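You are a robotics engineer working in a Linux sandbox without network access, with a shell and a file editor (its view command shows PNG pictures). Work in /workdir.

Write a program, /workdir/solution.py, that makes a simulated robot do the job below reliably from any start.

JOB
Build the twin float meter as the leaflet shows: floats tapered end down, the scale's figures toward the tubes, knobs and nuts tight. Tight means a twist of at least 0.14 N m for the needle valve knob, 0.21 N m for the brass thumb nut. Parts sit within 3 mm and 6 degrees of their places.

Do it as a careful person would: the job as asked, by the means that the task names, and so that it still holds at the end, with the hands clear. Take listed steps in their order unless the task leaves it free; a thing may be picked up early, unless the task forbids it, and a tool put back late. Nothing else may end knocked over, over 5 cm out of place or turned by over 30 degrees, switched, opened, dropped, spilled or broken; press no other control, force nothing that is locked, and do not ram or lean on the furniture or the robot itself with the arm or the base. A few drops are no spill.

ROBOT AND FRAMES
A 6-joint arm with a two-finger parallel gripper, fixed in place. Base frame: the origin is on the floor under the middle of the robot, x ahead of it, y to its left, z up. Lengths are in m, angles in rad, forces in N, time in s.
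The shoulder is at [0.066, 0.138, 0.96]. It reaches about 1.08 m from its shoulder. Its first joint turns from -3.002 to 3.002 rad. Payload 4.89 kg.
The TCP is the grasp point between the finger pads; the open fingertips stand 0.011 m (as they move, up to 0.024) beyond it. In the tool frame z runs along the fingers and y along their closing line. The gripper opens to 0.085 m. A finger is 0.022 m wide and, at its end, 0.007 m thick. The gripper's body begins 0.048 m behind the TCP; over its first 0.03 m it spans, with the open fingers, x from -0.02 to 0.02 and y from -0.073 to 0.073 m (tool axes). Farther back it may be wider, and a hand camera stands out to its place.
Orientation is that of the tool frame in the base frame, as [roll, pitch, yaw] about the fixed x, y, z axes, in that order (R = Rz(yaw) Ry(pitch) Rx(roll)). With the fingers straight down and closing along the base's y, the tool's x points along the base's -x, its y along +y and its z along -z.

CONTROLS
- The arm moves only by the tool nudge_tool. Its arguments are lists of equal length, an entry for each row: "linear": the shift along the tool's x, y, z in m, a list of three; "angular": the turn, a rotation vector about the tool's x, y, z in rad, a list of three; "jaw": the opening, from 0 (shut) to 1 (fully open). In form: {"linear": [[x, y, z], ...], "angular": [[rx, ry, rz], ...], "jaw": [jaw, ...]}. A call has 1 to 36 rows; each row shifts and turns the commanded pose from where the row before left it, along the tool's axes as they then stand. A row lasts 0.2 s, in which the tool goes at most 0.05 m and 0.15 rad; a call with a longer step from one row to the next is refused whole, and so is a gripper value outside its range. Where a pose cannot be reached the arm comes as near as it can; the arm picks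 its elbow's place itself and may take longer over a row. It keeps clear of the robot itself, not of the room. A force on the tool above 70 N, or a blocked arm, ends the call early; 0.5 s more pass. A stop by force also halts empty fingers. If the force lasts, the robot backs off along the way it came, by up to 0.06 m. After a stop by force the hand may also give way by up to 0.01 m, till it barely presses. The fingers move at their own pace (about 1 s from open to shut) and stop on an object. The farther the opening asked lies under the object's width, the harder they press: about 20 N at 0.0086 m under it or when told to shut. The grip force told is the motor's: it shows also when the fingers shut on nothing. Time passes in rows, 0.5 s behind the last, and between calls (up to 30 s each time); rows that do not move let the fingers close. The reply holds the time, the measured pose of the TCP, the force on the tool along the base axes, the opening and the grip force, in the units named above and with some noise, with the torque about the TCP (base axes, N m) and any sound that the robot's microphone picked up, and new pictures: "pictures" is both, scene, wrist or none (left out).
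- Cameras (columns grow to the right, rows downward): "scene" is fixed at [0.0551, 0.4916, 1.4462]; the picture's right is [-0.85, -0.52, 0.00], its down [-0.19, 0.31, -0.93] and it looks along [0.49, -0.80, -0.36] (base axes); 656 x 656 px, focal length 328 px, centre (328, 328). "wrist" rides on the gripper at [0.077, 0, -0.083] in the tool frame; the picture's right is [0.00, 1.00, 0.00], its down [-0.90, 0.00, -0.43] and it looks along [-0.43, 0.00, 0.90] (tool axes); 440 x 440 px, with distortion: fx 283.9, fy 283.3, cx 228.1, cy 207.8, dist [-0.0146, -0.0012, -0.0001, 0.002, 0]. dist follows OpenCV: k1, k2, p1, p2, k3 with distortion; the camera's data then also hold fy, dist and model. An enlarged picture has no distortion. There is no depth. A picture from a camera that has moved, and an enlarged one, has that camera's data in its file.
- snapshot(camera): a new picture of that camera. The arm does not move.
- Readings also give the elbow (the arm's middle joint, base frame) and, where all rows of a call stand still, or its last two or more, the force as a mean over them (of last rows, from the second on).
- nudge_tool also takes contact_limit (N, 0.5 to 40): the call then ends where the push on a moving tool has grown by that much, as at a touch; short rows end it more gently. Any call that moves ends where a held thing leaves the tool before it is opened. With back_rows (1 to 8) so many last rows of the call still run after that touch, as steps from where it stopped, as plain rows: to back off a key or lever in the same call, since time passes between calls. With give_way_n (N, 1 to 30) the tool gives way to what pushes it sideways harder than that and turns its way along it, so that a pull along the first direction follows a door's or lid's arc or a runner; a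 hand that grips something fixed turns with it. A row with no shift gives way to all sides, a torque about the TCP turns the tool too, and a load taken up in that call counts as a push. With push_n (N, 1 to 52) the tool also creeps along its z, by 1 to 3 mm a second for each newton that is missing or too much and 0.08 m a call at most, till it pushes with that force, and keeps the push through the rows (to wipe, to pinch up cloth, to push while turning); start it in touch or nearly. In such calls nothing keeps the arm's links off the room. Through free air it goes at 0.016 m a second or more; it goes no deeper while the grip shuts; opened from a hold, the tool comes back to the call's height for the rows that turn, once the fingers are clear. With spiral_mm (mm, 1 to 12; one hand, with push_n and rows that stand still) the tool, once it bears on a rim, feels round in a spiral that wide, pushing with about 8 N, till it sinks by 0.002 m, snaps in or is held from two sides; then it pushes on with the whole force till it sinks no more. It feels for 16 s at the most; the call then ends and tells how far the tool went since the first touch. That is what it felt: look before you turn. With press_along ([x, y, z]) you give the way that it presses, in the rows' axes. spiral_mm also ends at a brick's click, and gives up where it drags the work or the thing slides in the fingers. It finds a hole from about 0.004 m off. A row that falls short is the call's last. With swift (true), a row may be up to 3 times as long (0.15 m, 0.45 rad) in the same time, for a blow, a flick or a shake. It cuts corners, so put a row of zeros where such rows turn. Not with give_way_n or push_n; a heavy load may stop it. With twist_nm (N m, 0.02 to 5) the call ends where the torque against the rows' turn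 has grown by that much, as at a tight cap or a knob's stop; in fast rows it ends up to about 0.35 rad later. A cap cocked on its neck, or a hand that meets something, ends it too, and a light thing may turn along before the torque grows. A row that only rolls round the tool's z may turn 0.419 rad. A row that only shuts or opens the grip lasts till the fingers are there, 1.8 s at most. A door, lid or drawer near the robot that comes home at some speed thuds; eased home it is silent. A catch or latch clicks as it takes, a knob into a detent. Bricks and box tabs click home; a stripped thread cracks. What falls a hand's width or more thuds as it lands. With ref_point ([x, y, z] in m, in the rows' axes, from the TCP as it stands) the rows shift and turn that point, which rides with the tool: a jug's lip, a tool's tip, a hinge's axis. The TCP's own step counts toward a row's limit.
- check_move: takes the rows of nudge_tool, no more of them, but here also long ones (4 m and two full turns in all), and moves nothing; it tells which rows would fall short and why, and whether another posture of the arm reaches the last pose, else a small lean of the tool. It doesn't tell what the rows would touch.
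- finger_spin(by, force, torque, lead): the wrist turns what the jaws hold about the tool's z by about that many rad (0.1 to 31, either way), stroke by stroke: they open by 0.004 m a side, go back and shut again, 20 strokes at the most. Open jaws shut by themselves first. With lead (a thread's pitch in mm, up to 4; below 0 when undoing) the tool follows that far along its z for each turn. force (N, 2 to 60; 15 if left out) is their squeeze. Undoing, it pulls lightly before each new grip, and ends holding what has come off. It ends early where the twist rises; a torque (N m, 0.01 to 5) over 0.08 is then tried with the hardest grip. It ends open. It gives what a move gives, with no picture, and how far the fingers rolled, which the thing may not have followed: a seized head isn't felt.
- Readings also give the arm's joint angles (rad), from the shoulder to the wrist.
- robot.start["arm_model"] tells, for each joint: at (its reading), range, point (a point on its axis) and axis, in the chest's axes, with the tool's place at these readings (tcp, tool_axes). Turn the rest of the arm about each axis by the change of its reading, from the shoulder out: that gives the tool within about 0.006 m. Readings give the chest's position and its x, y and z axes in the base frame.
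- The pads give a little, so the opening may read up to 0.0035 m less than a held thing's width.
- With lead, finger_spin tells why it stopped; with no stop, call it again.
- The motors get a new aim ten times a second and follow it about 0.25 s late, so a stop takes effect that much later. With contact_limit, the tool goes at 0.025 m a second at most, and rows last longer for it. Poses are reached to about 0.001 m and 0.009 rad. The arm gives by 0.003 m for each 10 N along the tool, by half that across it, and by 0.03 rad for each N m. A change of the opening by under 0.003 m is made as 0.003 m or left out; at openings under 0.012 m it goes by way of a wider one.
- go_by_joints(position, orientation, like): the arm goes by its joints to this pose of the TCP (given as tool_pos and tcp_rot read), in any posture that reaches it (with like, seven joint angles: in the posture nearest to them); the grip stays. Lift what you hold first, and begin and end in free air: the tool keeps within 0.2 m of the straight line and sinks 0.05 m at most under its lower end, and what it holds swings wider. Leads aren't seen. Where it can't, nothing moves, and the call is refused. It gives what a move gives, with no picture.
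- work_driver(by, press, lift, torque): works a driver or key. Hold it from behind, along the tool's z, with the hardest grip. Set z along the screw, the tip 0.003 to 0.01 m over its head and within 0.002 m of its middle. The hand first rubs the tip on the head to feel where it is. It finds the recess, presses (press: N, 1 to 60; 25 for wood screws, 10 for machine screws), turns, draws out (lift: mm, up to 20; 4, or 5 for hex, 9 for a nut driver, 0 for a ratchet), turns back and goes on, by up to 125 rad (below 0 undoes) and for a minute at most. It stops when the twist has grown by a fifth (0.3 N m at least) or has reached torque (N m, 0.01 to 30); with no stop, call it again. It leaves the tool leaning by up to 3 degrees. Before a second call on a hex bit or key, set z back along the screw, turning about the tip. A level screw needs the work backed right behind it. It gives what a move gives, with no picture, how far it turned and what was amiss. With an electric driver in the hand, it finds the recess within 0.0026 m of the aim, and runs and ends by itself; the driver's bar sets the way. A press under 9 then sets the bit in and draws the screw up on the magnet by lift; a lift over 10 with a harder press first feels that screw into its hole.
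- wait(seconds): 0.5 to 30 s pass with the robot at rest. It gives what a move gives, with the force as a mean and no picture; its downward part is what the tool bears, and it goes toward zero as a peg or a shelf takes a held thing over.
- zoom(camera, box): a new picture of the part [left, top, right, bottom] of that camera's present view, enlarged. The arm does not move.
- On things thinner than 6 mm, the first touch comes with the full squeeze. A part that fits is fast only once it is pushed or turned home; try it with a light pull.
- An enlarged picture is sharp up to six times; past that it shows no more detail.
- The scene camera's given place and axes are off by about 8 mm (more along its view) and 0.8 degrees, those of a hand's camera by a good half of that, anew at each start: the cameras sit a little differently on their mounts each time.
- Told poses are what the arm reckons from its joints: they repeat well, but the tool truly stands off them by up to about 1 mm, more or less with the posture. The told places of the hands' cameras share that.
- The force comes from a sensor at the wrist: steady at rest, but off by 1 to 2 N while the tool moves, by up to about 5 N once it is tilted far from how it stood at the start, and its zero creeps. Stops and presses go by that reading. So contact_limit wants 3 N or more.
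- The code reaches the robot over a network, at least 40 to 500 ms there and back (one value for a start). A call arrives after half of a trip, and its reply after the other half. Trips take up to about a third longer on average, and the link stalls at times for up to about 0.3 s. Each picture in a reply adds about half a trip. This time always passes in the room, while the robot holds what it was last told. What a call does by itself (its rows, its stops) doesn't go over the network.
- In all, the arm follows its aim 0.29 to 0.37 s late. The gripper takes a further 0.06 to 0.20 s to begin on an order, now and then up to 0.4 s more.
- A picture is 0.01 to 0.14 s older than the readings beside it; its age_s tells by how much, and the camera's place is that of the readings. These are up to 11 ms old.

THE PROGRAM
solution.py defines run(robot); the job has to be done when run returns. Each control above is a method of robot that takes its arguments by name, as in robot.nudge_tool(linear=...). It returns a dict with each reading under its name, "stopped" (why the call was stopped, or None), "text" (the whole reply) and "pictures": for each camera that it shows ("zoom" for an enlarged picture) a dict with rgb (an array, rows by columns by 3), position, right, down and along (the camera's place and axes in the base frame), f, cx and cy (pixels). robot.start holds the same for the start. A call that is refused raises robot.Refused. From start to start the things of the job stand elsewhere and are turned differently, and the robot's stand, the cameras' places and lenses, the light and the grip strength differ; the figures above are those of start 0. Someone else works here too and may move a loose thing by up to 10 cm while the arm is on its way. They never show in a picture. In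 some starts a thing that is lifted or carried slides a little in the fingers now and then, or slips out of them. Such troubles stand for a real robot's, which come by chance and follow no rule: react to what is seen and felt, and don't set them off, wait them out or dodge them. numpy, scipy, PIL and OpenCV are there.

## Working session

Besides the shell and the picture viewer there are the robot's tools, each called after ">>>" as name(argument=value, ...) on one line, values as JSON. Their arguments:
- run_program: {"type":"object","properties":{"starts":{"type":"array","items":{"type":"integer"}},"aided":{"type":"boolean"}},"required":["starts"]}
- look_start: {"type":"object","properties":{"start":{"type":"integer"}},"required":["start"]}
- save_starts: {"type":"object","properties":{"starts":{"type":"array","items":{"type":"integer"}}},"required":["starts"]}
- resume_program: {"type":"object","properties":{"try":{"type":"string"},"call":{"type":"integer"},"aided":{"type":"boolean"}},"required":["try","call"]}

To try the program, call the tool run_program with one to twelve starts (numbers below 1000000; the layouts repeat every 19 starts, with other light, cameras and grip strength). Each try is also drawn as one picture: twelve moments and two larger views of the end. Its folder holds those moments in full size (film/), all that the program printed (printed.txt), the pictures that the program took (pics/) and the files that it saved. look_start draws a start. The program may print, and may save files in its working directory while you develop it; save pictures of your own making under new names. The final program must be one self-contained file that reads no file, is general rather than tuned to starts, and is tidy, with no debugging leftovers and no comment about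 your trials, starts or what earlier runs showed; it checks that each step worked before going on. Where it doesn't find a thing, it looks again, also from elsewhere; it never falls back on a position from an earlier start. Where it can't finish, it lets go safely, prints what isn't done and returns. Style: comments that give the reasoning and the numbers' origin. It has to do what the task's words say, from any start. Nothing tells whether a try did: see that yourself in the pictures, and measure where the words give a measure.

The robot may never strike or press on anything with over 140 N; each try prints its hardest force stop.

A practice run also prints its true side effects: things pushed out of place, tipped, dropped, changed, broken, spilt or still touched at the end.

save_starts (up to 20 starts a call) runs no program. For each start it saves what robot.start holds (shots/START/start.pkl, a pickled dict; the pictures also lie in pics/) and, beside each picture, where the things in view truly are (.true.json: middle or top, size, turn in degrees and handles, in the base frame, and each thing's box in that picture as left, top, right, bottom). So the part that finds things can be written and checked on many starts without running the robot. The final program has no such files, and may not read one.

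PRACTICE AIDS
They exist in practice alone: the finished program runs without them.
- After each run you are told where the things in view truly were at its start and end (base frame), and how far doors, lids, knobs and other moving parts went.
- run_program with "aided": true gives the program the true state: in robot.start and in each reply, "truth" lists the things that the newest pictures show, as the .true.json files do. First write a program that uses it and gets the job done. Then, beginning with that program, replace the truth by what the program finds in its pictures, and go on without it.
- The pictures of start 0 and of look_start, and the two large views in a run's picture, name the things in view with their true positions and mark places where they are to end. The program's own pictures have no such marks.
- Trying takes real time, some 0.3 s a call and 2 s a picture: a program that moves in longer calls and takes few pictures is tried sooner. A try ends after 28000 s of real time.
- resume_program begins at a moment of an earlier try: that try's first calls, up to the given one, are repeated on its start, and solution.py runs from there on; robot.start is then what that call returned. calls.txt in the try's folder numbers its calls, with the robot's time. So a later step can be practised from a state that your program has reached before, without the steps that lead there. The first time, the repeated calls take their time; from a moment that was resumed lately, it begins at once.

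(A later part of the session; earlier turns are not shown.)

```bash
cd /workdir; cat dev/p30_vision.py dev/p40_arm.py
```

```text
# ------------------------------------------------------------------ pictures

FAINT = 0.006  # the faintest edge, in tone per pixel: about twice what grain gives


class View:
    """A picture without distortion, and where its camera stood.

    The camera's frame has x to the picture's right, y down and z along the view. The mount is
    shared by all views of one camera.
    """
    SECTORS = 8

    def __init__(self, picture, mount):
        self.rgb, self.mount = picture["rgb"], mount
        self.f, self.centre = picture["f"], np.array([picture["cx"], picture["cy"]]) - 0.5
        u, _, vt = np.linalg.svd(np.c_[picture["right"], picture["down"], picture["along"]])
        self.told = Pose(picture["position"], u @ vt)
        self.side = self.rgb.shape[0]
        # A root evens out the contrast between dark and bright parts of the picture.
        self.tone = cv2.GaussianBlur((self.rgb.astype(np.float32) / 255 + 0.03) ** 0.7, (0, 0), 0.8)
        self.hand_depth = np.full(self.rgb.shape[:2], np.inf, np.float32)
        self.hsv, self.likenesses = None, {}

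    def likeness(self, paint):
        """How much each pixel looks like the paint, from 0 to 1."""
        if self.hsv is None:
            balanced = cv2.GaussianBlur(self.rgb * (self.mount.gain / 255).astype(np.float32), (0, 0), 1.2)
            self.hsv = cv2.cvtColor(balanced, cv2.COLOR_RGB2HSV)
            self.hsv[..., 0] = (self.hsv[..., 0] + 60) % 360 - 60
        if paint not in self.likenesses:
            # The median drops the thin seams in which two other colours mix to this one.
            self.likenesses[paint] = cv2.medianBlur(paint.likeness(self.hsv), 5)
        return self.likenesses[paint]

    def edge_maps(self):
        """For step edges and dark lines, and for each sector of their normal: where they are, 0 to 255."""
        dx, dy = (cv2.Sobel(self.tone, -1, *order, scale=1 / 8) for order in ((1, 0), (0, 1)))
        strength, grey = np.sqrt((dx ** 2 + dy ** 2).sum(2)) + 1e-6, self.tone.mean(2)
        crest = (strength / cv2.dilate(strength, np.ones((5, 5)))) ** 4 * np.minimum(strength / (4 * FAINT), 1)
        maps = np.zeros((2, self.SECTORS, *grey.shape), np.uint8)
        for k in range(self.SECTORS):
            x, y, _ = heading(np.pi * k / self.SECTORS).tolist()
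            beside = [cv2.warpAffine(grey, np.array([[1, 0, s * x], [0, 1, s * y]]), grey.shape,
                                     borderMode=cv2.BORDER_REPLICATE) for s in (-2, 2)]
            step = crest * (((x * dx + y * dy) ** 2).sum(2) / strength ** 2) ** 4
            line = np.clip((np.minimum(*beside) - grey - FAINT) / (4 * FAINT), 0, 1)
            for kind, found in ((STEP_EDGE, step), (DARK_LINE, line)):
                maps[kind, k] = 255 * cv2.GaussianBlur(cv2.dilate(found, np.ones((3, 3))), (0, 0), 1)
        return maps

    def outline(self, points):
        """The convex outline of points in the picture, in sixteenths of a pixel."""
        return cv2.convexHull(np.rint(16 * np.clip(self.project(points), -5e4, 5e4)).astype(np.int32))

    def note_hand(self, balls):
        """Marks how far off the hand is wherever it is in the picture."""
        depth, pixels = self.camera.local(balls[:, :3])[:, 2], self.project(balls[:, :3])
        radii = (1.7 * MM + 2.5 * balls[:, 3]) * self.f / np.maximum(depth, 0.01)
        inside = (depth > 0.03) & (np.abs(pixels - self.side / 2).max(1) < self.side / 2 + radii)
        for k in sorted(np.flatnonzero(inside), key=lambda k: -depth[k]):
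            cv2.circle(self.hand_depth, np.rint(pixels[k]).astype(int).tolist(), int(radii[k]) + 1, float(depth[k]), -1)

    @property
    def camera(self):
        return self.told @ self.mount.error

    def project(self, points):
        q = self.camera.local(points)
        return self.centre + self.f * q[..., :2] / np.maximum(q[..., 2:], 0.005)

    def scale(self, point):
        """Pixels per metre at a point."""
        return self.f / max(self.camera.local(point)[2], 0.005)

    def rays(self, pixels):
        flat = (np.asarray(pixels, float) - self.centre) / self.f
        return unit(np.concatenate([flat, np.ones_like(flat[..., :1])], -1)) @ self.camera.R.T

    def on_plane(self, pixels, height):
        eye, rays = self.camera.p, self.rays(pixels)
        return eye + rays * (height - eye[2]) / np.minimum(rays[..., 2:], -0.02)

    def shows(self, points, border=2):
        """Which points fall inside the picture and aren't behind the gripper."""
        pixels = self.project(points)
        inside = ((pixels > border) & (pixels < self.side - 1 - border)).all(-1)
        at = np.clip(np.rint(pixels), 0, self.side - 1).astype(int)
        depth = self.camera.local(points)[..., 2]
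        return inside & (depth > 0.01) & (depth < self.hand_depth[at[..., 1], at[..., 0]])

    def sample(self, image, pixels):
        pixels = np.asarray(pixels, np.float32)
        return cv2.remap(image, pixels[..., 0], pixels[..., 1], cv2.INTER_LINEAR, borderMode=cv2.BORDER_REPLICATE)


class Mount:
    """What is learnt about a camera: how it sits against its told place, and its colour cast."""

    def __init__(self):
        self.error, self.gain = Pose(), np.ones(3)


def seen_contour(view, shape, pose, others=()):
    """The shape's contour in the outer frame, less what the other (shape, pose) pairs hide."""
    eye = view.camera.p
    contour = shape.contour(pose.local(eye)).placed(pose)
    contour = contour[view.shows(contour.points)]
    for other, place in others:
        for solid in other.opaque:
            contour = contour[~blocked(contour.points, eye, solid, place, skin=-0.5 * MM)]
    return contour


class Match:
    """For each point of a contour, the picture's edge that lies across it within reach (m)."""

    def __init__(self, view, contour, reach):
        self.view, self.points = view, contour.points
        pixels = view.project(contour.points)
        along = unit(view.project(contour.points + 1e-4 * contour.tangents) - pixels)
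        self.normals = np.c_[-along[:, 1], along[:, 0]]
        self.scale = view.scale(contour.points.mean(0))
        span = max(reach * self.scale, 2.0)
        steps = np.arange(-int(span) - 3, int(span) + 4)
        across = pixels[:, None] + steps[:, None] * self.normals[:, None]
        tone = sum(view.sample(view.tone, across + s * along[:, None]) for s in (-2, 0, 2)) / 3
        step = np.linalg.norm(tone[:, 3:-1] - tone[:, 1:-3], axis=2) / 2
        grey = tone.mean(2)
        line = (np.minimum(grey[:, :-4], grey[:, 4:]) - grey[:, 2:-2]) / 1.5
        response = np.where((contour.kinds == DARK_LINE)[:, None], line, step)
        left, middle, right = response[:, :-2], response[:, 1:-1], response[:, 2:]
        offsets = steps[3:-3]
        peak = (middle >= left) & (middle > right) & (middle > FAINT)
        merit = peak * np.maximum(middle, 0) ** 0.5 * np.exp(-(offsets / span) ** 2)
        rows, best = np.arange(len(pixels)), merit.argmax(1)
        a, b, c = left[rows, best], middle[rows, best], right[rows, best]
        found = merit[rows, best] > 0
        self.offsets = found * (offsets[best] + np.clip(0.5 * (a - c) / np.minimum(a - 2 * b + c, -1e-9), -1, 1))
        self.strength = found * np.clip(b / (4 * FAINT), 0, 1)
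        self.targets = pixels + self.offsets[:, None] * self.normals

    def weights(self, spread):
        """Weights that fade for edges farther off than the spread (m)."""
        return self.strength / (1 + (self.offsets / max(spread * self.scale, 0.6)) ** 2) ** 2

    def slopes(self, about):
        """How each offset (m) shrinks with a shift and a turn of the contour about a point."""
        camera = self.view.camera
        q = camera.local(self.points)
        n = self.normals
        push = np.c_[n, -(n * q[:, :2]).sum(1) / q[:, 2]] @ camera.R.T * (self.view.f / self.scale / q[:, 2:])
        return np.c_[push, np.cross(self.points - about, push)]


class Fit:
    """Moves a pose till the shape's contour lies on the pictures' edges.

    `reaches` (mm) narrow from round to round; before them, each picture is searched as far as
    `search` (mm) for where the contour fits as a whole. `stiffness` ties the shifts and turns
    along `axes` to the first pose, each worth so many edge points (turns as if on a 10 mm
    arm). Told places are off by up to 1 mm with the posture, so each view keeps a small shift of
    its own, in `slack`. `support` is the share of the contour that lies on edges.
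    """
    LEVER = np.array([1, 1, 1, 0.01, 0.01, 0.01]) ** 2
    SLACK_STIFFNESS = 3.0

    def __init__(self, views, shape, pose, reaches, stiffness=(0, 0, 0, 0, 0, 0), others=(), search=0, axes=np.eye(3)):
        self.views, self.shape, self.others, self.first = views, shape, others, pose
        self.pose, self.slack, self.support, self.points = pose, np.zeros((len(views), 3)), 0.0, 0
        both = np.kron(np.eye(2), axes)
        self.ties = np.eye(6 + 3 * len(views)) * (self.SLACK_STIFFNESS if len(views) > 1 else 1e4)
        self.ties[:6, :6] = both * (stiffness * self.LEVER) @ both.T
        if search:
            self.slack += [self.search(view, search * MM) for view in views]
        for reach in reaches:
            self.step(reach * MM)

    def search(self, view, reach):
        contour, middle = seen_contour(view, self.shape, self.pose, self.others), self.pose(self.shape.middle)
        if len(contour.points) < 6:
            return np.zeros(3)
        span = int(min(reach * view.scale(middle), 80)) + 1
        pixels = view.project(contour.points)
        along = view.project(contour.points + 1e-4 * contour.tangents) - pixels
        sectors = np.rint(np.arctan2(along[:, 0], -along[:, 1]) / np.pi * view.SECTORS).astype(int) % view.SECTORS
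        maps, total = np.pad(view.edge_maps, [(0, 0), (0, 0), (span, span), (span, span)]), 0.0
        for kind, sector, (column, row) in zip(contour.kinds, sectors, np.rint(pixels).astype(int)):
            total = total + maps[kind, sector, row:row + 2 * span + 1, column:column + 2 * span + 1].astype(np.float32)
        # Of two places that fit alike, the nearer wins.
        away = np.indices(total.shape)[::-1] - span
        best = (total * (1 - 0.15 * (away ** 2).sum(0) / span ** 2)).argmax()
        return view.camera.R[:, :2] @ away.reshape(2, -1)[:, best] / view.scale(middle)

    def step(self, reach):
        middle, count = self.pose(self.shape.middle), len(self.views)
        gone = np.r_[middle - self.first(self.shape.middle), turn_vector(self.pose.R @ self.first.R.T), self.slack.ravel()]
        normal, pull = self.ties + 0.1 * np.diag(np.r_[self.LEVER, np.ones(3 * count)]), -self.ties @ gone
        supports = [[0.0]]
        for k, view in enumerate(self.views):
            contour = seen_contour(view, self.shape, self.pose.shifted(self.slack[k]), self.others)
            if len(contour.points) >= 6:
                match = Match(view, contour, reach)
                weights, slopes = match.weights(reach / 2), match.slopes(middle + self.slack[k])
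                slopes = np.c_[slopes, np.kron(np.eye(count)[k], slopes[:, :3])]
                normal += slopes.T @ (slopes * weights[:, None])
                pull += slopes.T @ (weights * match.offsets / match.scale)
                supports.append(match.weights(0.35 * MM))
        step = np.linalg.solve(normal, pull)
        self.pose, self.slack = self.pose.turned(step[3:6], middle).shifted(step[:3]), self.slack + step[6:].reshape(-1, 3)
        supports = np.concatenate(supports)
        self.support, self.points = float(supports.mean()), len(supports)


class Plan:
    """A square grid over a level plane, on which pictures are redrawn as if seen from above."""

    def __init__(self, middle, half, cell):
        self.cell, self.corner = cell, np.asarray(middle[:2]) - half
        count = round(2 * half / cell)
        self.places = self.corner + cell * np.dstack(np.meshgrid(np.arange(count), np.arange(count)))

    def at(self, height):
        return np.dstack([self.places, np.full(self.places.shape[:2], height)])

    def draw(self, view, image, height, unseen=0.0):
        points = self.at(height)
        drawn = view.sample(image.astype(np.float32), view.project(points))
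        drawn[~view.shows(points)] = unseen
        return drawn

    def find(self, drawn, pattern, yaws):
        """Where a pattern fits best, as (likeness, x, y, yaw); it lists rectangles (x0, x1, y0, y1, value)."""
        best = (-np.inf,)
        half = int(np.hypot(*np.abs([r[:4] for r in pattern]).reshape(-1, 2, 2).max((0, 2))) * MM / self.cell) + 1
        around = np.dstack(np.meshgrid(*[np.arange(-half, half + 1)] * 2)) * self.cell / MM
        for yaw in yaws:
            x, y = np.moveaxis(around @ turn(yaw * EZ)[:2, :2], -1, 0)
            kernel = np.zeros(x.shape, np.float32)
            for x0, x1, y0, y1, value in pattern:
                kernel[(x > x0) & (x < x1) & (y > y0) & (y < y1)] = value
            # The light and the dark part of the pattern count the same.
            kernel /= np.where(kernel > 0, kernel[kernel > 0].sum(), -kernel[kernel < 0].sum())
            _, likeness, _, (column, row) = cv2.minMaxLoc(cv2.filter2D(drawn, -1, kernel, borderType=cv2.BORDER_CONSTANT))
            best = max(best, (likeness, *self.places[row, column], yaw))
        return best


# ------------------------------------------------------------------- the arm

FULL_GAP = 85 * MM
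STILL = np.zeros(3)


def fingertip(gap):
    """How far the fingertips stand beyond the TCP: the fingers swing on links of 57.5 mm."""
    return float(np.sqrt(57.5 ** 2 - (gap / MM / 2 - 5.5) ** 2) - 33) * MM


def shell(outline, half_width, spacing):
    """Points all over a slab whose (y, z) outline is given; it reaches half_width(z) to each side."""
    outline = np.array(outline, np.float32)
    rim = np.concatenate([np.linspace(a, b, int(np.linalg.norm(b - a) / spacing) + 1, endpoint=False)
                          for a, b in zip(outline, np.roll(outline, -1, 0))])
    low, high = outline.min(0), outline.max(0)
    face = [(y, z) for y in np.arange(low[0], high[0], spacing) for z in np.arange(low[1], high[1], spacing)
            if cv2.pointPolygonTest(outline, (float(y), float(z)), True) > spacing / 2]
    points = [(s * half_width(z), y, z) for y, z in face for s in (-1, 1)]
    for y, z in rim:
        points += [(x, y, z) for x in np.linspace(-half_width(z), half_width(z), int(2 * half_width(z) / spacing) + 2)]
    return np.array(points)


@functools.lru_cache(None)
def gripper_balls(gap_mm):
    """The hand's surface as small balls (x, y, z, radius) in the tool frame, at an opening.

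    The sizes come from the task's figures and from pictures of the hand. Where the balls lie
    far apart, or the sizes are less sure, their radius makes up for it.
    """
    face, tip = gap_mm / 2, fingertip(gap_mm * MM) / MM
    knuckle = np.interp(gap_mm, (0, 40, 85), (63, 69, 72)), np.interp(gap_mm, (0, 40, 85), (-66, -77, -90))
    finger = [
        (shell([(face, tip), (face + 7, tip), (face + 7, tip - 38), (face, tip - 38)], lambda z: 11, 2.5), 0.0),
        (shell([(face + 7, tip - 7), (face + 13, tip - 7), (face + 28, tip - 40), (face + 7, tip - 40)],
               lambda z: 7.5, 3.5), 0.5),
        (shell([(face, tip - 40), (face + 28, tip - 40), (face + 35, tip - 53), knuckle, (45, -104), (0, -104), (0, -48)],
               lambda z: np.interp(z, (-70, -40, -30), (19.5, 18, 13.5)), 6), 1.5)]
    pieces = [(points * [1, s, 1], radius) for points, radius in finger for s in (-1, 1)]
    pieces.append((np.concatenate([circle(0, 0, z, 35, 28).points / MM for z in range(-180, -90, 10)]), 4.0))
    for near, far, low, high, half in ((66, 96, -119, -88, 20), (35, 66, -119, -92, 14), (-55, -32, -123, -87, 16)):
        block = shell([(near, low), (far, low), (far, high), (near, high)], lambda z, half=half: half, 6)
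        pieces.append((block[:, [1, 0, 2]], 2.0))
    return np.concatenate([np.c_[points, np.full(len(points), radius)] for points, radius in pieces]) * MM


class Linkage:
    """The arm's joints: after the first, three parallel axes, then an offset wrist."""
    STRETCH = 0.25  # the least bend of the elbow that is used: a straight arm can't follow a line
    RESERVE = 0.08  # of each joint's range

    def __init__(self, start):
        model = start["arm_model"]
        point, axis = np.array(model["point"]), np.array(model["axis"])
        self.root = start["chest position"] + point[0]
        self.upper, self.fore = (np.linalg.norm(np.cross(point[b] - point[a], axis[1])) for a, b in ((1, 3), (3, 4)))
        self.side = (point[5] - point[0]) @ axis[1]
        self.offset = abs((point[6] - point[5]) @ axis[5])
        self.hand = (model["tcp"] - point[5]) @ axis[6]
        self.low, self.high = np.delete(model["range"], 2, 0).T + [[self.RESERVE], [-self.RESERVE]]
        self.low[2] = self.STRETCH

    def wrist(self, position, z):
        """The wrist's middle, the first joint's angle, the parallel axes and the wrist's offset."""
        middle = position - self.hand * z
        out = middle - self.root
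        azimuth = np.arctan2(out[1], out[0]) - np.arcsin(min(self.side / np.hypot(*out[:2]), 1))
        across = heading(azimuth + np.pi / 2)
        return middle, azimuth, across, unit(np.cross(z, across))

    def roll(self, pose):
        ahead = self.wrist(pose.p, pose.axis)[3]
        return float(np.arctan2(ahead @ pose.R[:, 1], -ahead @ pose.R[:, 0]))

    def rolled(self, position, z, roll):
        x = turn(z * roll) @ -self.wrist(position, z)[3]
        return Pose(position, np.c_[x, np.cross(z, x), z])

    def solve(self, pose):
        """The joint angles for a pose and balls round the forearm and wrist, or None out of reach."""
        middle, azimuth, across, ahead = self.wrist(pose.p, pose.axis)
        corner, forward = middle - self.offset * ahead, heading(azimuth)
        far, high = (corner - self.root) @ forward, corner[2] - self.root[2]
        bend = (far ** 2 + high ** 2 - self.upper ** 2 - self.fore ** 2) / (2 * self.upper * self.fore)
        elbow = np.arccos(np.clip(bend, -1, 1))
        shoulder = np.arctan2(far, high) - np.arctan2(self.fore * np.sin(elbow), self.upper + self.fore * np.cos(elbow))
        angles = np.array([azimuth, shoulder, elbow, shoulder + elbow + np.arctan2(ahead[2], ahead @ forward),
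                           angle(pose.axis, across), self.roll(pose)])
        if (angles < self.low).any() or (angles > self.high).any():
            return None
        joint = self.root + self.upper * (np.sin(shoulder) * forward + np.cos(shoulder) * EZ)
        chain = [joint, corner - self.side * across, corner, middle - 0.02 * pose.axis, middle + 0.06 * pose.axis]
        centres = np.concatenate([np.linspace(a, b, 6) for a, b in zip(chain, chain[1:])])
        return angles, np.c_[centres, np.full(len(centres), 0.052)]

    def way(self, a, b, stride, swerve):
        """Poses after a up to b, on a straight line; the last joint keeps within its range."""
        tilt, rolls = swing(a.axis, b.axis), (self.roll(a), self.roll(b))
        count = int(max(np.linalg.norm(b.p - a.p) / stride,
                        (np.linalg.norm(tilt) + abs(rolls[1] - rolls[0])) / swerve)) + 1
        return [self.rolled(a.p + t * (b.p - a.p), turn(t * tilt) @ a.axis, rolls[0] + t * (rolls[1] - rolls[0]))
                for t in np.arange(1, count + 1) / count]


class Arm:
    """Moves the tool, and keeps the latest readings.

    Rows count from the commanded pose, which isn't told; `aim` keeps track of it. Each move ends
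    about 0.25 mm off it, so to plan from the measured pose would double that error.
    """
    ROWS = 36

    def __init__(self, robot):
        self.robot, self.linkage = robot, Linkage(robot.start)
        self.note(robot.start)
        self.aim, self.opening = self.pose, self.gap

    def note(self, reply):
        self.pose = Pose(reply["tool_pos"], Rotation.from_euler("xyz", reply["tcp_rot"]).as_matrix())
        self.force, self.torque = np.array(reply["wrist_force"]), np.array(reply["ft_torque"])
        self.gap, self.stopped = reply["finger_gap"], reply["stopped"]
        self.reply = reply  #D

    def send(self, rows, **options):
        """Runs rows of (shift, spin, opening), given in the tool's axes. False if it was stopped."""
        for first in range(0, len(rows), self.ROWS):
            shifts, spins, openings = (np.array(column, float) for column in zip(*rows[first:first + self.ROWS]))
            self.note(self.robot.nudge_tool(linear=shifts.tolist(), angular=spins.tolist(),
                                            jaw=np.clip(openings / FULL_GAP, 0, 1).tolist(), **options))
            self.opening = openings[-1]
            for shift, spin in zip(shifts, spins):
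                self.aim = self.aim @ Pose(shift, turn(spin))
            off = self.pose.p - self.aim.p, turn_vector(self.pose.R @ self.aim.R.T)
            if self.stopped or np.linalg.norm(off[0]) > 5 * MM or np.linalg.norm(off[1]) > 0.05:
                self.aim = self.pose
            elif np.linalg.norm(self.force) < 2.5:
                self.aim = Pose(self.aim.p + off[0] / 4, turn(off[1] / 4) @ self.aim.R)
            if self.stopped:
                return False
        return True

    def follow(self, poses, rest=2, **options):
        """Runs through the poses, a row each, then stands for some rows. False if it was stopped."""
        rows = []
        for a, b in zip([self.aim] + poses, poses):
            shift, spin = b.p - a.p, turn_vector(a.R.T @ b.R)
            # A row takes 0.05 m and 0.15 rad at most.
            count = int(max(np.linalg.norm(shift) / 0.049, np.linalg.norm(spin) / 0.149)) + 1
            rows += [(shift / count @ a.R @ turn(spin * k / count), spin / count, self.opening) for k in range(count)]
        return self.send(rows + [(STILL, STILL, self.opening)] * rest, **options)

    def line(self, goal, stride=0.02, **options):
        """A straight, short move, at a stride (m) a row."""
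        start, spin = self.aim, turn_vector(goal.R @ self.aim.R.T)
        count = int(max(np.linalg.norm(goal.p - start.p) / stride, np.linalg.norm(spin) / 0.1)) + 1
        return self.follow([Pose(start.p + t * (goal.p - start.p), turn(t * spin) @ start.R)
                            for t in np.arange(1, count + 1) / count], **options)

    def rise(self, by):
        return self.line(self.aim.shifted(by * EZ), 0.01)

    def set_gap(self, gap):
        self.opening = gap
        self.follow([])
```

```bash
cd /workdir; cat dev/p50_world.py dev/p60_grips.py
```

```text
# ------------------------------------------------------- what stands where

class Trouble(Exception):
    """A step didn't work; the message says what was seen or felt."""


class NoWay(Trouble):
    """The arm can't get there; nothing has moved."""


class Thing:
    def __init__(self, name, shape, pose=None, coats=()):
        self.name, self.shape, self.pose, self.coats = name, shape, pose, coats

    @property
    def middle(self):
        return self.pose(self.shape.middle)

    def distance(self, points):
        return np.min([solid.distance(self.pose.local(points)) for solid in self.shape.solids], 0)

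    def balls(self):
        """Balls that cover the thing, in its own frame."""
        size = self.shape.high - self.shape.low
        counts = np.ceil(size / (8 * MM)).astype(int)
        cells = (np.indices(counts).reshape(3, -1).T + 0.5) / counts
        return np.c_[self.shape.low + cells * size, np.full(len(cells), 4 * MM)]


class Part(Thing):
    def __init__(self, kind, pose=None):
        super().__init__(kind.name, kind.shape, pose, [Coat(None, kind.hull)])
        self.kind = kind
        self.on_base = None  # once it is mounted: its pose in the base's frame


class Seat:
    """A pose for parts of some kinds, on a carrier or in the room, and how far (mm) below its rim that is."""

    def __init__(self, kinds, local, carrier=None, depth=0):
        self.kinds, self.local, self.carrier, self.depth = kinds, local, carrier, depth * MM

    @property
    def pose(self):
        return self.local if self.carrier is None else self.carrier.pose @ self.local


def at_mm(x, y, z):
    return Pose(np.array([x, y, z]) * MM)


def placed(balls, pose):
    return np.c_[pose(balls[:, :3]), balls[:, 3]]


class Obstacles:
    """The solids of some things, as they stand now, and the bench's top."""
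    FAR = 25 * MM

    def __init__(self, things, bench_height):
        self.bench_height = bench_height
        self.solids = [(solid, thing.pose) for thing in things for solid in thing.shape.solids]
        corners = np.array([pose(box_corners(solid)) for solid, pose in self.solids]).reshape(-1, 8, 3)
        self.low, self.high = corners.min(1) - self.FAR, corners.max(1) + self.FAR

    def gaps(self, balls):
        """The least gap of a set of balls (or of each of several sets) to each solid nearby."""
        x, y, z, radius = np.moveaxis(balls, -1, 0)
        gaps = [(z - radius).min(-1) - self.bench_height]
        low, high = np.array([[c.min(), c.max()] for c in (x, y, z)]).T
        for k in np.flatnonzero(((self.low < high) & (self.high > low)).all(1)):
            (x0, y0, _), (x1, y1, z1) = self.low[k], self.high[k]
            near = (z < z1) & (x > x0) & (x < x1) & (y > y0) & (y < y1)
            if near.any():
                solid, pose = self.solids[k]
                gap = np.full(near.shape, self.FAR)
                gap[near] = solid.distance(pose.local(balls[near][:, :3])) - radius[near]
                gaps.append(gap.min(-1))
        return np.array(gaps)

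    def clearance(self, balls):
        return self.gaps(balls).min(0)

    def crowding(self, balls):
        """A cost for passing near things: about 1 for each at 1 mm, and no way at all under that."""
        gaps = self.gaps(balls)
        return np.where(gaps.min(0) < 0.8 * MM, np.inf, np.exp((MM - np.maximum(gaps, 0)) / (3 * MM)).sum(0))


class World:
    """All that is known of the bench, and the arm that moves over it."""

    def __init__(self, robot):
        self.robot, self.arm = robot, Arm(robot)
        self.bench_height = BENCH_HEIGHT
        self.base = Thing("meter base", BASE, None, BASE_COATS)
        self.things, self.parts, self.holders = [], [], []
        self.held, self.in_hand = None, None

    def standing(self, *but):
        return [t for t in [self.base] + self.things + self.parts
                if t.pose is not None and t is not self.held and t not in but]

    def move_base(self, pose):
        self.base.pose = pose
        for part in self.parts:
            if part.on_base is not None:
                part.pose = pose @ part.on_base

    def obstacles(self, *but):
        return Obstacles(self.standing(*but), self.bench_height)

    def floor(self, point):
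        """The height of the broad, level surface at or under a point."""
        tops = [thing.pose.p[2] + solid.high[2] for thing in self.standing() if thing.shape.opaque
                for solid in thing.shape.solids if isinstance(solid, Box) and min((solid.high - solid.low)[:2]) > 0.1
                and solid.distance(np.r_[thing.pose.local(point)[:2], solid.high[2]]) <= 0]
        return max([self.bench_height] + [top for top in tops if top < point[2] + 3 * MM])

    def moving_balls(self):
        balls = gripper_balls(round(self.arm.gap / MM))
        return balls if self.held is None else np.r_[balls, placed(self.held.balls(), self.in_hand)]

    def clearance(self, pose, balls, obstacles):
        """Of the hand and the arm at a pose of the tool; below zero also where it is out of reach."""
        posture = self.arm.linkage.solve(pose)
        return -1.0 if posture is None else obstacles.clearance(np.r_[placed(balls, pose), posture[1]])

    def raised(self, pose, height):
        """The pose taken up to a height, and drawn toward the robot as far as the reach asks."""
        pose = pose.shifted(max(height - pose.p[2], 0) * EZ)
        inward = unit((self.arm.linkage.root - pose.p) * [1, 1, 0])
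        for _ in range(20):
            if self.arm.linkage.solve(pose) is not None:
                break
            pose = self.arm.linkage.rolled(pose.p + 0.015 * inward, pose.axis, self.arm.linkage.roll(pose))
        return pose

    def route(self, goal, balls):
        """Corner poses of the lowest clear way to the goal: up, across and down again.

        Nothing on the bench overhangs, so straight up and down are clear wherever their ends are.
        """
        start, way = self.arm.aim, self.arm.linkage.way
        obstacles = self.obstacles()
        for height in np.arange(min(start.p[2], goal.p[2]), max(start.p[2], goal.p[2]) + 0.3, 0.025):
            up, over = self.raised(start, height), self.raised(goal, height)
            legs = [(up, over, 15 * MM)]
            legs += [(a, b, 0.0) for a, b in ((start, up), (goal, over)) if np.linalg.norm((b.p - a.p)[:2]) > MM]
            if all(self.clearance(pose, balls, obstacles) > room
                   for a, b, room in legs for pose in [b] + way(a, b, 0.02, 0.12) + ([a] if room else [])):
                return [start, up, over, goal]
        raise NoWay("no clear way for the arm")

    def travel(self, goal, gap=None):
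        """Goes to a pose by a clear way; on top of it the fingers take on a new opening, if one is given."""
        if gap is None or abs(gap - self.arm.gap) < 1.5 * MM:
            self.pass_through(self.route(goal, self.moving_balls()))
        else:
            corners = self.route(goal, np.r_[self.moving_balls(), gripper_balls(round(gap / MM))])
            self.pass_through(corners[:3])
            self.arm.set_gap(gap)
            self.pass_through(corners[2:])

    def pass_through(self, corners):
        poses = []
        for a, b in zip(corners, corners[1:]):
            if np.linalg.norm(b.p - a.p) > 0.1 * MM or not np.allclose(a.R, b.R, atol=1e-3):
                # The arm follows late and cuts corners, so it stands a row at each.
                poses += self.arm.linkage.way(a, b, 0.04, 0.14) + [b]
        if poses and not self.arm.follow(poses, rest=1):
            raise Trouble(f"the arm was stopped on its way: {self.arm.stopped}")


# --------------------------------------------------------------------- grips

class Grip:
    """How the tool sits on a part (`tool`, in the part's frame), but for its azimuth round the axis."""

    def __init__(self, kind, tool):
        self.kind, self.tool = kind, tool
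        self.turns = azimuth_turns(kind)
        # The pads are 22 mm wide and 38 mm long; a margin of 1 mm allows for a miss.
        x, _, z = tool.local(np.outer(np.arange(*kind.band, 0.5 * MM) + 0.25 * MM, EZ)).T
        depth = fingertip(kind.width) - z
        on_pad = (np.abs(x) < 10 * MM) & (depth > 0) & (depth < 36 * MM)
        self.bearing = 0.5 * MM * on_pad.sum()
        self.cost = np.inf
        if on_pad.any():
            # A good grip bears on a good length of the part, well within the pads' edges.
            ample = min(0.75 * np.ptp(kind.band), max(0.2 * kind.band[1], 10 * MM))
            inside = np.minimum(11 * MM - np.abs(x), depth)[on_pad].max()
            self.cost = (3 * max(1 - self.bearing / ample, 0) ** 2 + 3 * max(1 - inside / (7 * MM), 0) ** 2
                         + 0.4 * (x[on_pad].mean() / (8 * MM)) ** 2 + 0.1 * angle(tool.axis, -EZ))

    def clear_of_palm(self):
        balls = gripper_balls(round(self.kind.width / MM))
        body = balls[balls[:, 3] > MM]
        return (self.kind.shape.solids[0].distance(self.tool(body[:, :3])) > body[:, 3]).all()

    def spread(self, balls, part_pose):
        """Where balls that ride with the tool are, for each azimuth."""
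        centres = self.tool(balls[:, :3]) @ (part_pose.R @ self.turns).transpose(0, 2, 1) + part_pose.p
        return np.dstack([centres, np.tile(balls[:, 3], (len(self.turns), 1))])

    def slants(self, part_pose):
        """How far the tool leans off the vertical, for each azimuth."""
        return np.arccos(np.clip(-(self.turns @ self.tool.axis) @ part_pose.R[2], -1, 1))


@functools.lru_cache(None)
def azimuth_turns(kind):
    return np.array([turn((azimuth - kind.azimuths[0]) * EZ) for azimuth in kind.azimuths])


@functools.lru_cache(None)
def grips_of(kind):
    """All grips that bear on 4 mm of the part or more. The fingers close square to its axis, and
    lean about that closing line; a spot near the part's top lies some depth behind their tips."""
    spot = max(kind.band.mean(), kind.band[1] - 14 * MM) * EZ
    grips = []
    for lean in np.radians(np.arange(-170, 181, 10)):
        R = turn(kind.azimuths[0] * EZ) @ np.diag([1, -1, -1]) @ turn(lean * EY)
        for depth, aside in itertools.product((-2, -0.5, 1, 2.5, 4, 5.5, 7, 9, 12), (0, -4, 4, -7, 7)):
            grips.append(Grip(kind, Pose(spot - R @ [aside * MM, 0, fingertip(kind.width) - depth * MM], R)))
    return [grip for grip in grips if grip.bearing >= 4 * MM]


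@functools.lru_cache(None)
def swept_balls(open_mm, shut_mm):
    """The open hand, and its pads where they end up: they reach farther as they close."""
    shut = gripper_balls(shut_mm)
    return np.r_[gripper_balls(open_mm), shut[shut[:, 3] == 0][::3]]


class Stance:
    """The tool at a part, with the opening that the fingers have while they are off it."""

    def __init__(self, cost=np.inf, pose=None, gap=None):
        self.cost, self.pose, self.gap = cost, pose, gap


STANDOFF = 40 * MM
STEEPEST = 1.75  # the tool leans at most a little beyond the level


def best_stance(world, grip, part_pose, obstacles, allowed=True, limit=np.inf):
    """The cheapest way to have a grip on a part at a pose, if one costs less than the limit."""
    best, linkage = Stance(limit), world.arm.linkage
    width, slants = round(grip.kind.width / MM), grip.slants(part_pose)
    for room, price in ((11, 0.0), (6, 0.5)):
        gap = min(width + room, 85)
        balls = swept_balls(gap, width)
        fixed = np.where(allowed & (slants < STEEPEST), price + 2 * slants ** 2, np.inf)
        if fixed.min() >= best.cost:
            break
        # A few of the balls give a bound that rules out most azimuths quickly.
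        bounds = fixed + obstacles.crowding(grip.spread(balls[::11], part_pose))
        for k in np.argsort(bounds):
            if bounds[k] >= best.cost:
                break
            pose = part_pose @ Pose(R=grip.turns[k]) @ grip.tool
            posture = linkage.solve(pose)
            if posture is None or linkage.solve(pose.shifted(STANDOFF * EZ)) is None:
                continue
            # With the last joint near its middle, the camera is on the robot's side.
            strain = 0.06 * posture[0][5] ** 2
            if bounds[k] + strain < best.cost:
                cost = fixed[k] + strain + obstacles.crowding(np.r_[placed(balls, pose), posture[1]])
                if cost < best.cost:
                    best = Stance(cost, pose, gap * MM)
    return best if best.pose is not None else Stance()


class Move:
    """A way to take a part from where it is to a goal: the stance for taking it, and the cost of it all."""

    def __init__(self, cost=np.inf, start=None, take=None, grip=None):
        self.cost, self.start, self.take, self.grip = cost, start, take, grip


def plan_move(world, part, goal, limit=np.inf):
    """The cheapest move of a part to a pose, if one costs less than the limit."""
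    kind, obstacles, best = part.kind, world.obstacles(part), Move()
    tips = np.array([(x, s * (kind.width / 2 + y), fingertip(kind.width), 0)
                     for x in (-11 * MM, 0, 11 * MM) for y in (0, 10 * MM) for s in (-1, 1)])
    starts = [part.pose] + [part.pose.turned(np.pi * part.pose.R[:, 0], part.middle)] * kind.mirrored
    # A plate keeps its face to the front: then the hand's azimuth is the same at both ends.
    choices = np.eye(2, dtype=bool) if kind.plate else [True]
    for start in sorted(starts, key=lambda pose: angle(pose.axis, goal.axis)):
        grips = [g for g in grips_of(kind) if max(g.slants(start).min(), g.slants(goal).min()) < STEEPEST
                 and g.cost + 2 * g.slants(start).min() ** 2 + 2 * g.slants(goal).min() ** 2 < limit]
        if not grips:
            continue
        # The fingertips alone tell what each grip costs at the least, so few have to be tried in full.
        taking, leaving = ((2 * np.array([g.slants(pose) for g in grips]) ** 2
                            + obstacles.crowding(np.array([g.spread(tips, pose) for g in grips]))).min(1)
                           for pose in (start, goal))
        bounds = taking + leaving + [g.cost for g in grips]
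        for k in np.argsort(bounds):
            grip = grips[k]
            if bounds[k] >= limit:
                break
            for allowed in choices if grip.clear_of_palm else ():
                take = best_stance(world, grip, start, obstacles, allowed, limit - grip.cost - leaving[k])
                if take.pose is not None:
                    leave = best_stance(world, grip, goal, obstacles, allowed, limit - grip.cost - take.cost)
                    if leave.pose is not None:
                        best = Move(grip.cost + take.cost + leave.cost, start, take, grip)
                        limit = 0.9 * best.cost - 0.05
    return best
```

```bash
cd /workdir; cat dev/p65_recognise.py dev/p70_eyes.py dev/p75_fixtures.py
```

```text
# --------------------------------------------------------- recognising parts

@functools.lru_cache(None)
def attitudes(kind):
    """The ways in which a part may stand, lean or lie, as rotations."""
    if kind.turned:
        tilts = ((0, 1), (22, 8), (56, 12), (90, 20), (124, 12), (158, 8), (180, 1))
    else:
        tilts = ((0, 24), (90, 24), (-90, 24), (180, 24))
    return [turn(2 * np.pi * k / count * EZ) @ turn(np.radians(tilt) * EX) for tilt, count in tilts
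            for k in range(count) if 0 <= tilt <= 90 or not kind.mirrored]


def is_level(R):
    return abs(R[2, 2]) > np.cos(0.02)


def in_sight(place, eye, things):
    return not any(blocked(np.array([place + 6 * MM * EZ]), eye, solid, thing.pose)[0]
                   for thing in things for solid in thing.shape.opaque if solid.high[2] > 25 * MM)


class Evidence:
    """What some views show of the paints, but for what the things that are known account for."""

    def __init__(self, views, known):
        self.views, self.known, self.maps = views, known, {}

    def votes(self, view, paint):
        """For each pixel, from 1 (the paint) to -1 (another); 0 where it tells nothing."""
        if (view, paint) not in self.maps:
            open_to_view = np.ones(view.rgb.shape[:2], np.uint8)
            for thing in self.known:
                for coat in thing.coats:
                    points = thing.pose(coat.points)
                    if coat.paint in (None, paint) and view.camera.local(points)[:, 2].max() > 0.02:
                        cv2.fillConvexPoly(open_to_view, view.outline(points), 0, shift=4)
            self.maps[view, paint] = (2 * view.likeness(paint) - 1) * cv2.erode(open_to_view, np.ones((5, 5)))
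        return self.maps[view, paint]

    def spots(self, paint, plan, height, allowed, count=6):
        """The places where the views agree best on a patch of the paint, at about a height."""
        votes = np.array([plan.draw(view, self.votes(view, paint), height) for view in self.views])
        share = np.maximum(votes, 0).sum(0) / np.maximum(np.abs(votes).sum(0), 1.5) * allowed
        share = cv2.GaussianBlur(share, (0, 0), 3 * MM / plan.cell)
        places = []
        while len(places) < count and share.max() > 0.1:
            # A broad patch gives one place: its middle.
            _, patches = cv2.connectedComponents((share > 0.6 * share.max()).astype(np.uint8))
            patch = patches == patches.flat[share.argmax()]
            places.append(np.r_[plan.places[patch].mean(0), height])
            share[cv2.dilate(patch.astype(np.uint8), np.ones((round(16 * MM / plan.cell) | 1,) * 2)) > 0] = 0
        return places

    def near(self, place, count=4):
        """The views that show a place, one from each standpoint, those that show it best first."""
        def room(view):
            return min(view.side / 2 - np.abs(view.project(place) - view.side / 2).max(), 0.04 * view.scale(place))
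        views = sorted((v for v in self.views if v.shows(place, 6) and in_sight(place, v.camera.p, self.known)),
                       key=room, reverse=True)
        return [v for k, v in enumerate(views)
                if all(np.linalg.norm(v.told.p - w.told.p) > 0.01 for w in views[:k])][:count]


class Shadows:
    """Slides a part's outlines, as the views would cast them on the floor, over the paints there."""
    CELLS = 64

    def __init__(self, evidence, views, kind, place, floor):
        self.kind, self.views, self.place, self.floor = kind, views, place, floor
        self.plan = Plan(place, kind.shape.size * 1.1, kind.shape.size * 2.2 / self.CELLS)
        self.paints = list(dict.fromkeys(coat.paint for coat in kind.coats))
        self.spectra = np.fft.rfft2([[self.plan.draw(view, evidence.votes(view, paint), floor)
                                      for paint in self.paints] for view in views])

    def slide(self, R):
        """The votes that the part gathers in an attitude where it gathers most, and its pose there."""
        pose = Pose(self.place - R @ self.kind.shape.middle, R)
        pose = pose.shifted((self.floor - pose(self.kind.hull)[:, 2].min()) * EZ)
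        labels = np.zeros((len(self.views), self.CELLS, self.CELLS), np.uint8)
        for view, drawn in zip(self.views, labels):
            eye = view.camera.p
            for coat in self.kind.coats:
                if coat.shows(pose.local(eye)):
                    rays = pose(coat.points) - eye
                    cast = eye[:2] + rays[:, :2] * (self.floor - eye[2]) / np.minimum(rays[:, 2:], -0.02)
                    cells = np.rint(16 * (cast - self.plan.corner) / self.plan.cell).astype(np.int32)
                    cv2.fillConvexPoly(drawn, cv2.convexHull(cells), 1 + self.paints.index(coat.paint), shift=4)
        outlines = labels[:, None] == 1 + np.arange(len(self.paints))[:, None, None]
        votes = np.fft.irfft2((self.spectra * np.fft.rfft2(outlines).conj()).sum((0, 1)))
        reach = self.CELLS // 4
        votes = np.roll(votes, (reach, reach), (0, 1))[:2 * reach + 1, :2 * reach + 1]
        row, column = np.unravel_index(votes.argmax(), votes.shape)
        return votes.max(), pose.shifted(np.array([column - reach, row - reach, 0]) * self.plan.cell)

    def polish(self, votes, pose):
        """Tries small turns of the part; one that stands level stays so."""
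        for step in (0.16, 0.08, 0.04, 0.02):
            axes = [EZ] + [unit(np.cross(pose.axis, EZ)), pose.axis][:0 if is_level(pose.R) else 2 - self.kind.turned]
            for axis in axes:
                tries = [self.slide(turn(s * step * axis) @ pose.R) for s in (-1, 1)]
                votes, pose = max([(votes, pose)] + tries, key=lambda t: t[0])
        return pose


def rest(world, kind, pose):
    """The pose moved onto the floor that its lowest point is near to."""
    points = pose(kind.hull)
    lowest = points[points[:, 2] < points[:, 2].min() + 0.5 * MM].mean(0)
    return pose.shifted((world.floor(lowest + 3 * MM * EZ) - points[:, 2].min()) * EZ)


class Finding:
    """A part fitted to some views from a first pose, and how well they bear it out.

    `cover` is the share of its outline that has the right paint, `spill` the share of the rim
    round it that has its paint too, and `support` the share of its edges that are seen.
    """

    def __init__(self, evidence, views, kind, pose, stiffness, search):
        others = [(thing.shape, thing.pose) for thing in evidence.known
                  if np.linalg.norm(thing.middle - pose.p) < thing.shape.size / 2 + 0.12]
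        wide = max(kind.shape.size / 30 / MM, 2.5)
        fit = Fit(views, kind.shape, pose, (wide, 0.8 * wide, 0.6 * wide, 1.5, 1.5, 1, 1), stiffness, others, search)
        self.kind, self.pose, self.support, self.points = kind, fit.pose, fit.support, fit.points
        inside, outside = [[0]], [[-1]]
        for view, slack in zip(views, fit.slack):
            pose, labels = fit.pose.shifted(slack), np.zeros(view.rgb.shape[:2], np.uint8)
            for k, coat in enumerate(kind.coats):
                if coat.shows(pose.local(view.camera.p)):
                    cv2.fillConvexPoly(labels, view.outline(pose(coat.points)), k + 1, shift=4)
            scale = view.scale(pose(kind.shape.middle))
            rim = cv2.dilate(labels, np.ones((round(6 * MM * scale) | 1,) * 2)) > 0
            free, stride = np.isinf(view.hand_depth), max(round((scale * 0.7 * MM) ** 2), 1)
            inside += [evidence.votes(view, coat.paint)[(labels == k + 1) & free][::stride]
                       for k, coat in enumerate(kind.coats) if coat.paint is not PANE]
            outside.append(evidence.votes(view, kind.paint)[rim & (labels == 0) & free][::stride])
        self.cover, self.spill = (np.maximum(v, 0).sum() / max(np.abs(v).sum(), 0.5 * len(v))
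                                  for v in map(np.concatenate, (inside, outside)))
        discord = 0.1 * np.mean((fit.slack ** 2).sum(1)) / (2 * MM) ** 2
        # What shows less than a third of its edges proves little.
        whole = sum(len(kind.shape.contour(fit.pose.local(view.camera.p)).points) for view in views)
        self.quality = (self.cover - self.spill + self.support - discord) * min(3 * self.points / whole, 1)

    @property
    def middle(self):
        return self.pose(self.kind.shape.middle)


def resting(world, evidence, views, kind, pose, search):
    """The finding for a loose part: it stays on its floor, and level if it was."""
    tilting = 1e5 if is_level(pose.R) else 0
    finding = Finding(evidence, views, kind, pose, (0, 0, 1e3, tilting, tilting, 0), search)
    settled = rest(world, kind, finding.pose)
    if abs(settled.p[2] - finding.pose.p[2]) > 0.5 * MM:
        finding = Finding(evidence, views, kind, settled, (0, 0, 1e3, tilting, tilting, 0), 4)
    return finding


WELL_SEEN = 0.65  # a right pose shows 0.7 to 0.9 of an opaque part's edges, a wrong one about 0.3


def likeliest(findings):
    """Edges that are found count for a pose and those that are missing against it, however many it has."""
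    most = max(f.points for f in findings)
    return max(findings, key=lambda f: f.quality - f.support + (f.support - 0.3) * f.points / most + 0.04 * is_level(f.pose.R))


def shaken(world, evidence, views, finding):
    """Fits again from attitudes close by while many edges are missing: the fit may have caught on wrong ones."""
    kind = finding.kind
    for step in np.array([9, 14]) * MM / kind.shape.size:
        if finding.support > WELL_SEEN:
            break
        axes = [heading(k * np.pi / 3) for k in range(6)] + [s * EZ for s in (-1, -0.5, 0.5, 1) if not kind.turned]
        poses = [rest(world, kind, finding.pose.turned(step * axis, finding.middle)) for axis in axes]
        finding = likeliest([finding] + [resting(world, evidence, views, kind, pose, 4) for pose in poses])
    upright = EZ * np.sign(finding.pose.axis[2])
    if not is_level(finding.pose.R) and angle(finding.pose.axis, upright) < 0.2:
        pose = rest(world, kind, finding.pose.turned(swing(finding.pose.axis, upright), finding.middle))
        finding = likeliest([finding, resting(world, evidence, views, kind, pose, 4)])
    return finding


def red_corner(views, pose):
    """How well the views bear out the red corner that the scale has on its face, at a pose."""
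    corner = pose(segment((-36, -2, 99), (-18, -2, 99), 9).points)
    return sum((view.sample(view.likeness(RED), view.project(corner)[None]) - 0.3).mean()
               for view in views if pose.local(view.camera.p)[1] < -0.05 and view.shows(corner).all())


def recognise(world, evidence, kind, place, thorough=True):
    """The best finding for a part of a kind that may be near a place, or None without a view of it."""
    holders = [seat.pose for seat in world.holders
               if kind in seat.kinds and np.linalg.norm(seat.pose(kind.shape.middle) - place) < 15 * MM]
    if not evidence.near(place):
        return None
    for ways in (attitudes(kind)[::3], attitudes(kind))[:1 + thorough]:
        views = evidence.near(place)
        shadows = Shadows(evidence, views, kind, place, world.floor(place))
        tries = sorted((shadows.slide(R) for R in ways), key=lambda t: -t[0])
        votes, pose = tries[0]
        if votes > 0 and evidence.near(pose(kind.shape.middle)):
            place = pose(kind.shape.middle)
    # Either end up is always tried, and the best few of the other attitudes that differ from each other.
    level, tilted = [], []
    for votes, pose in tries:
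        picks, most = (level, 1 + thorough) if is_level(pose.R) else (tilted, 1 + 2 * thorough)
        if len(picks) < most and all(angle(pose.axis, other.axis) > 0.6 for other in picks):
            picks.append(shadows.polish(votes, pose))
    search = 2 + kind.shape.size / 15 / MM
    findings = [likeliest([resting(world, evidence, views, kind, pose, search) for pose in poses])
                for poses in (level + holders, tilted) if poses]
    if thorough and likeliest(findings).support < WELL_SEEN:
        findings = [shaken(world, evidence, views, finding) for finding in findings]
    best = likeliest(findings)
    if kind.plate:
        # The guard's faces are alike: it keeps the one that is to the front.
        best.pose = max(best.pose, best.pose @ level_pose((0, 0, 0), np.pi),
                        key=lambda pose: red_corner(views, pose) if kind is SCALE else pose.R[:, 1] @ world.base.pose.R[:, 1])
    return best


# ------------------------------------------------------------------- looking

class Eyes:
    """Takes the wrist camera to where it sees a thing, and fits the thing to what it shows."""

    def __init__(self, world):
        self.world, self.arm, self.mount = world, world.arm, Mount()
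        self.lens = View(world.robot.start["pictures"]["wrist"], self.mount)
        self.seat = self.arm.pose.inverse() @ self.lens.told

    def camera_at(self, pose):
        return pose @ self.seat @ self.mount.error

    def zoom(self, target, span):
        """An enlarged picture, about a span (m) wide at the target, from where the arm stands."""
        q = self.camera_at(self.arm.pose).local(target)
        side = self.lens.side
        # Beyond six times an enlargement shows no more.
        half = int(np.clip(self.lens.f * span / 2 / q[2], side / 12, side / 2 - 1))
        column, row = np.clip(self.lens.centre + self.lens.f * q[:2] / q[2], half, side - half).astype(int).tolist()
        reply = self.world.robot.zoom(camera="wrist", box=[column - half, row - half, column + half, row + half])
        view = View(reply["pictures"]["zoom"], self.mount)
        view.note_hand(placed(gripper_balls(round(self.arm.gap / MM)), self.arm.pose))
        return view

    def gaze(self, target, azimuth, slant, distance):
        """The tool's pose at which the camera looks at the target from an azimuth, a slant off the vertical."""
        back = np.sin(slant) * heading(azimuth) + np.cos(slant) * EZ
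        right = -heading(azimuth + np.pi / 2)
        return Pose(target + distance * back, np.c_[right, np.cross(-back, right), -back]) @ self.seat.inverse()

    def face(self, target, azimuth, slant, distance):
        """Faces a target from the given side, or from the nearest one that the arm can get to and that has a free view."""
        # Open fingers leave the widest view.
        gap = FULL_GAP if self.world.held is None else None
        balls, obstacles = gripper_balls(round(gap / MM)) if gap else self.world.moving_balls(), self.world.obstacles()
        others = [thing for thing in self.world.standing() if thing.distance(target) > 6 * MM]
        changes = sorted(itertools.product(np.arange(-2.4, 2.5, 0.3), (0, -0.2, 0.2), (0, 0.04, 0.08, -0.06, 0.14, -0.12)),
                         key=lambda c: abs(c[0]) + 2 * abs(c[1]) + 6 * abs(c[2]))
        for aside, flatter, farther in changes:
            pose = self.gaze(target, azimuth + aside, slant + flatter, distance + farther)
            if self.world.clearance(pose, balls, obstacles) > 20 * MM and in_sight(target, self.camera_at(pose).p, others):
                with contextlib.suppress(NoWay):
                    return self.world.travel(pose, gap)
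        raise NoWay("no place to look from")

    def look(self, target, span, azimuth, slant, distance):
        self.face(target, azimuth, slant, distance)
        return self.zoom(target, span)


# ------------------------------------------------------ the bench's fixtures

def bench_blue(rgb):
    red, green, blue = np.moveaxis(rgb + 1.0, -1, 0)
    return (blue > 1.3 * red) & (green > 1.15 * red) & (blue > 40)


def lightness(view, dark):
    """From 0 for pixels that are coloured or darker than a share of white, to 1 for white ones."""
    least = view.rgb.min(2)
    return np.clip((least / np.percentile(least, 95) - dark) / (0.85 - dark), 0, 1)


def bench_outline(views):
    """The corners of the blue bench top, as far as the views show it."""
    plan = Plan((0, 0), 1.3, 5 * MM)
    blue = np.max([plan.draw(view, bench_blue(view.rgb), BENCH_HEIGHT) for view in views], 0) > 0.5
    count, labels, stats, _ = cv2.connectedComponentsWithStats(blue.astype(np.uint8))
    if count < 2:
        raise Trouble("the bench isn't in the pictures")
    return cv2.convexHull(plan.places[labels == 1 + stats[1:, cv2.CC_STAT_AREA].argmax()].astype(np.float32))


def find_bench(picture):
    """The bench's frame from the scene camera: in its middle, with y away from the robot."""
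    middle, (wide, deep), degrees = cv2.minAreaRect(bench_outline([View(picture, Mount())]))
    back = np.radians(degrees + 90 * (wide > deep))
    back += np.pi * (heading(back)[:2] @ middle < 0)
    return level_pose((*middle, BENCH_HEIGHT), back - np.pi / 2)


# Seen from above: the base is a light block with two dark slots on a dark plate, a tray a light
# square on the dark bench, and the leaflet's foot a light bar with the bench before it.
BASE_PATTERN = [(-80, 80, -68, 58, -1), (-66, 66, -60, 44, 1)] + [
    (-40, 40, y - 2.5, y + 2.5, -3) for y in (FRONT_SLOT, BACK_SLOT)]
TRAY_PATTERN = [(-145, 145, -150, 150, -1), (-125, 125, -130, 130, 1), (-105, 105, -110, 110, 0)]
LEAFLET_PATTERN = [(-235, 235, -20, 25, -1), (-210, 210, 0, 25, 1)]
LEVEL = (0, 0, 1e3, 1e5, 1e5, 0)  # the stiffness for a thing that stands on a known floor


def match_pattern(view, light, pattern, height, near, reach, turn_reach):
    """The pose within reach (m, rad) of another at which a pattern fits a picture best."""
    size = np.abs([r[:4] for r in pattern]).max() * MM
    plan = Plan(near.p, reach + 1.2 * size, (reach + size) / 100)
    yaws = near.yaw + np.arange(-turn_reach, turn_reach + 0.01, plan.cell / size)
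    _, x, y, yaw = plan.find(plan.draw(view, light, BENCH_HEIGHT + height * MM, 0.3), pattern, yaws)
    return level_pose((x, y, BENCH_HEIGHT), yaw)


def spot_base(view, near, reach, turn_reach, others=()):
    """The base's fit to one picture. Its height is left free, as the camera may be off its told place."""
    pose = match_pattern(view, lightness(view, 0), BASE_PATTERN, BLOCK_TOP, near, reach, turn_reach)
    rough = Fit([view], BASE, pose, (5, 4, 4, 3, 3, 2), (0, 0, 0.2, 100, 100, 0), others)
    return Fit([view], BASE, rough.pose, (2, 2, 1.5, 1.5, 1, 1, 1), others=others)


def calibrate(mount, fits):
    """Finds the camera's error on its mount that makes all fits of the base agree; gives the base's pose."""
    seen = []
    for fit in fits:
        points = seen_contour(fit.views[0], BASE, fit.pose).points
        seen.append((fit.views[0], fit.pose.local(points), fit.views[0].project(points)))

    def misses(x):
        mount.error = Pose(x[:3], turn(x[3:6]))
        base = level_pose((x[6], x[7], BENCH_HEIGHT), x[8])
        return np.concatenate([(view.project(base(points)) - pixels).ravel() for view, points, pixels in seen])

    best = least_squares(misses, np.r_[np.zeros(6), fits[0].pose.p[:2], fits[0].pose.yaw], x_scale=0.01).x
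    misses(best)
    return level_pose((best[6], best[7], BENCH_HEIGHT), best[8])


def spot_leaflet(view, base):
    return match_pattern(view, lightness(view, 0.5), LEAFLET_PATTERN, 0, base @ Pose((0, 0.15, 0)), 0.15, 0.3)


def spot_trays(overview, views, base):
    """The trays to both sides of the base; their holders tell which is which."""
    fits = []
    for side in (-1, 1):
        pose = match_pattern(overview, lightness(overview, 0.3), TRAY_PATTERN, TRAY_RIM,
                             base @ Pose((side * 0.27, -0.05, 0)), 0.1, 0.6)
        near = [view for view in views if view.shows(pose(box_corners(TUBE_TRAY))).any()]
        fits.append([Fit(near, shape, pose, (8, 6, 4, 3, 2, 1.5, 1.5), LEVEL) for shape in (TUBE_TRAY, FRAME_TRAY)])
    (left_tube, left_frame), (right_tube, right_frame) = fits
    return max((left_tube, right_frame), (right_tube, left_frame), key=lambda pair: pair[0].support + pair[1].support)


def tray_colour(view, trays):
    """The median colour of the trays' floors: parts cover only a small share of them."""
    floor = np.array(list(itertools.product(range(-110, 111, 10), range(-110, 111, 10), [TRAY_FLOOR]))) * MM
    return np.median(view.sample(view.rgb, np.array([view.project(tray.pose(floor)) for tray in trays])), (0, 1))
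```

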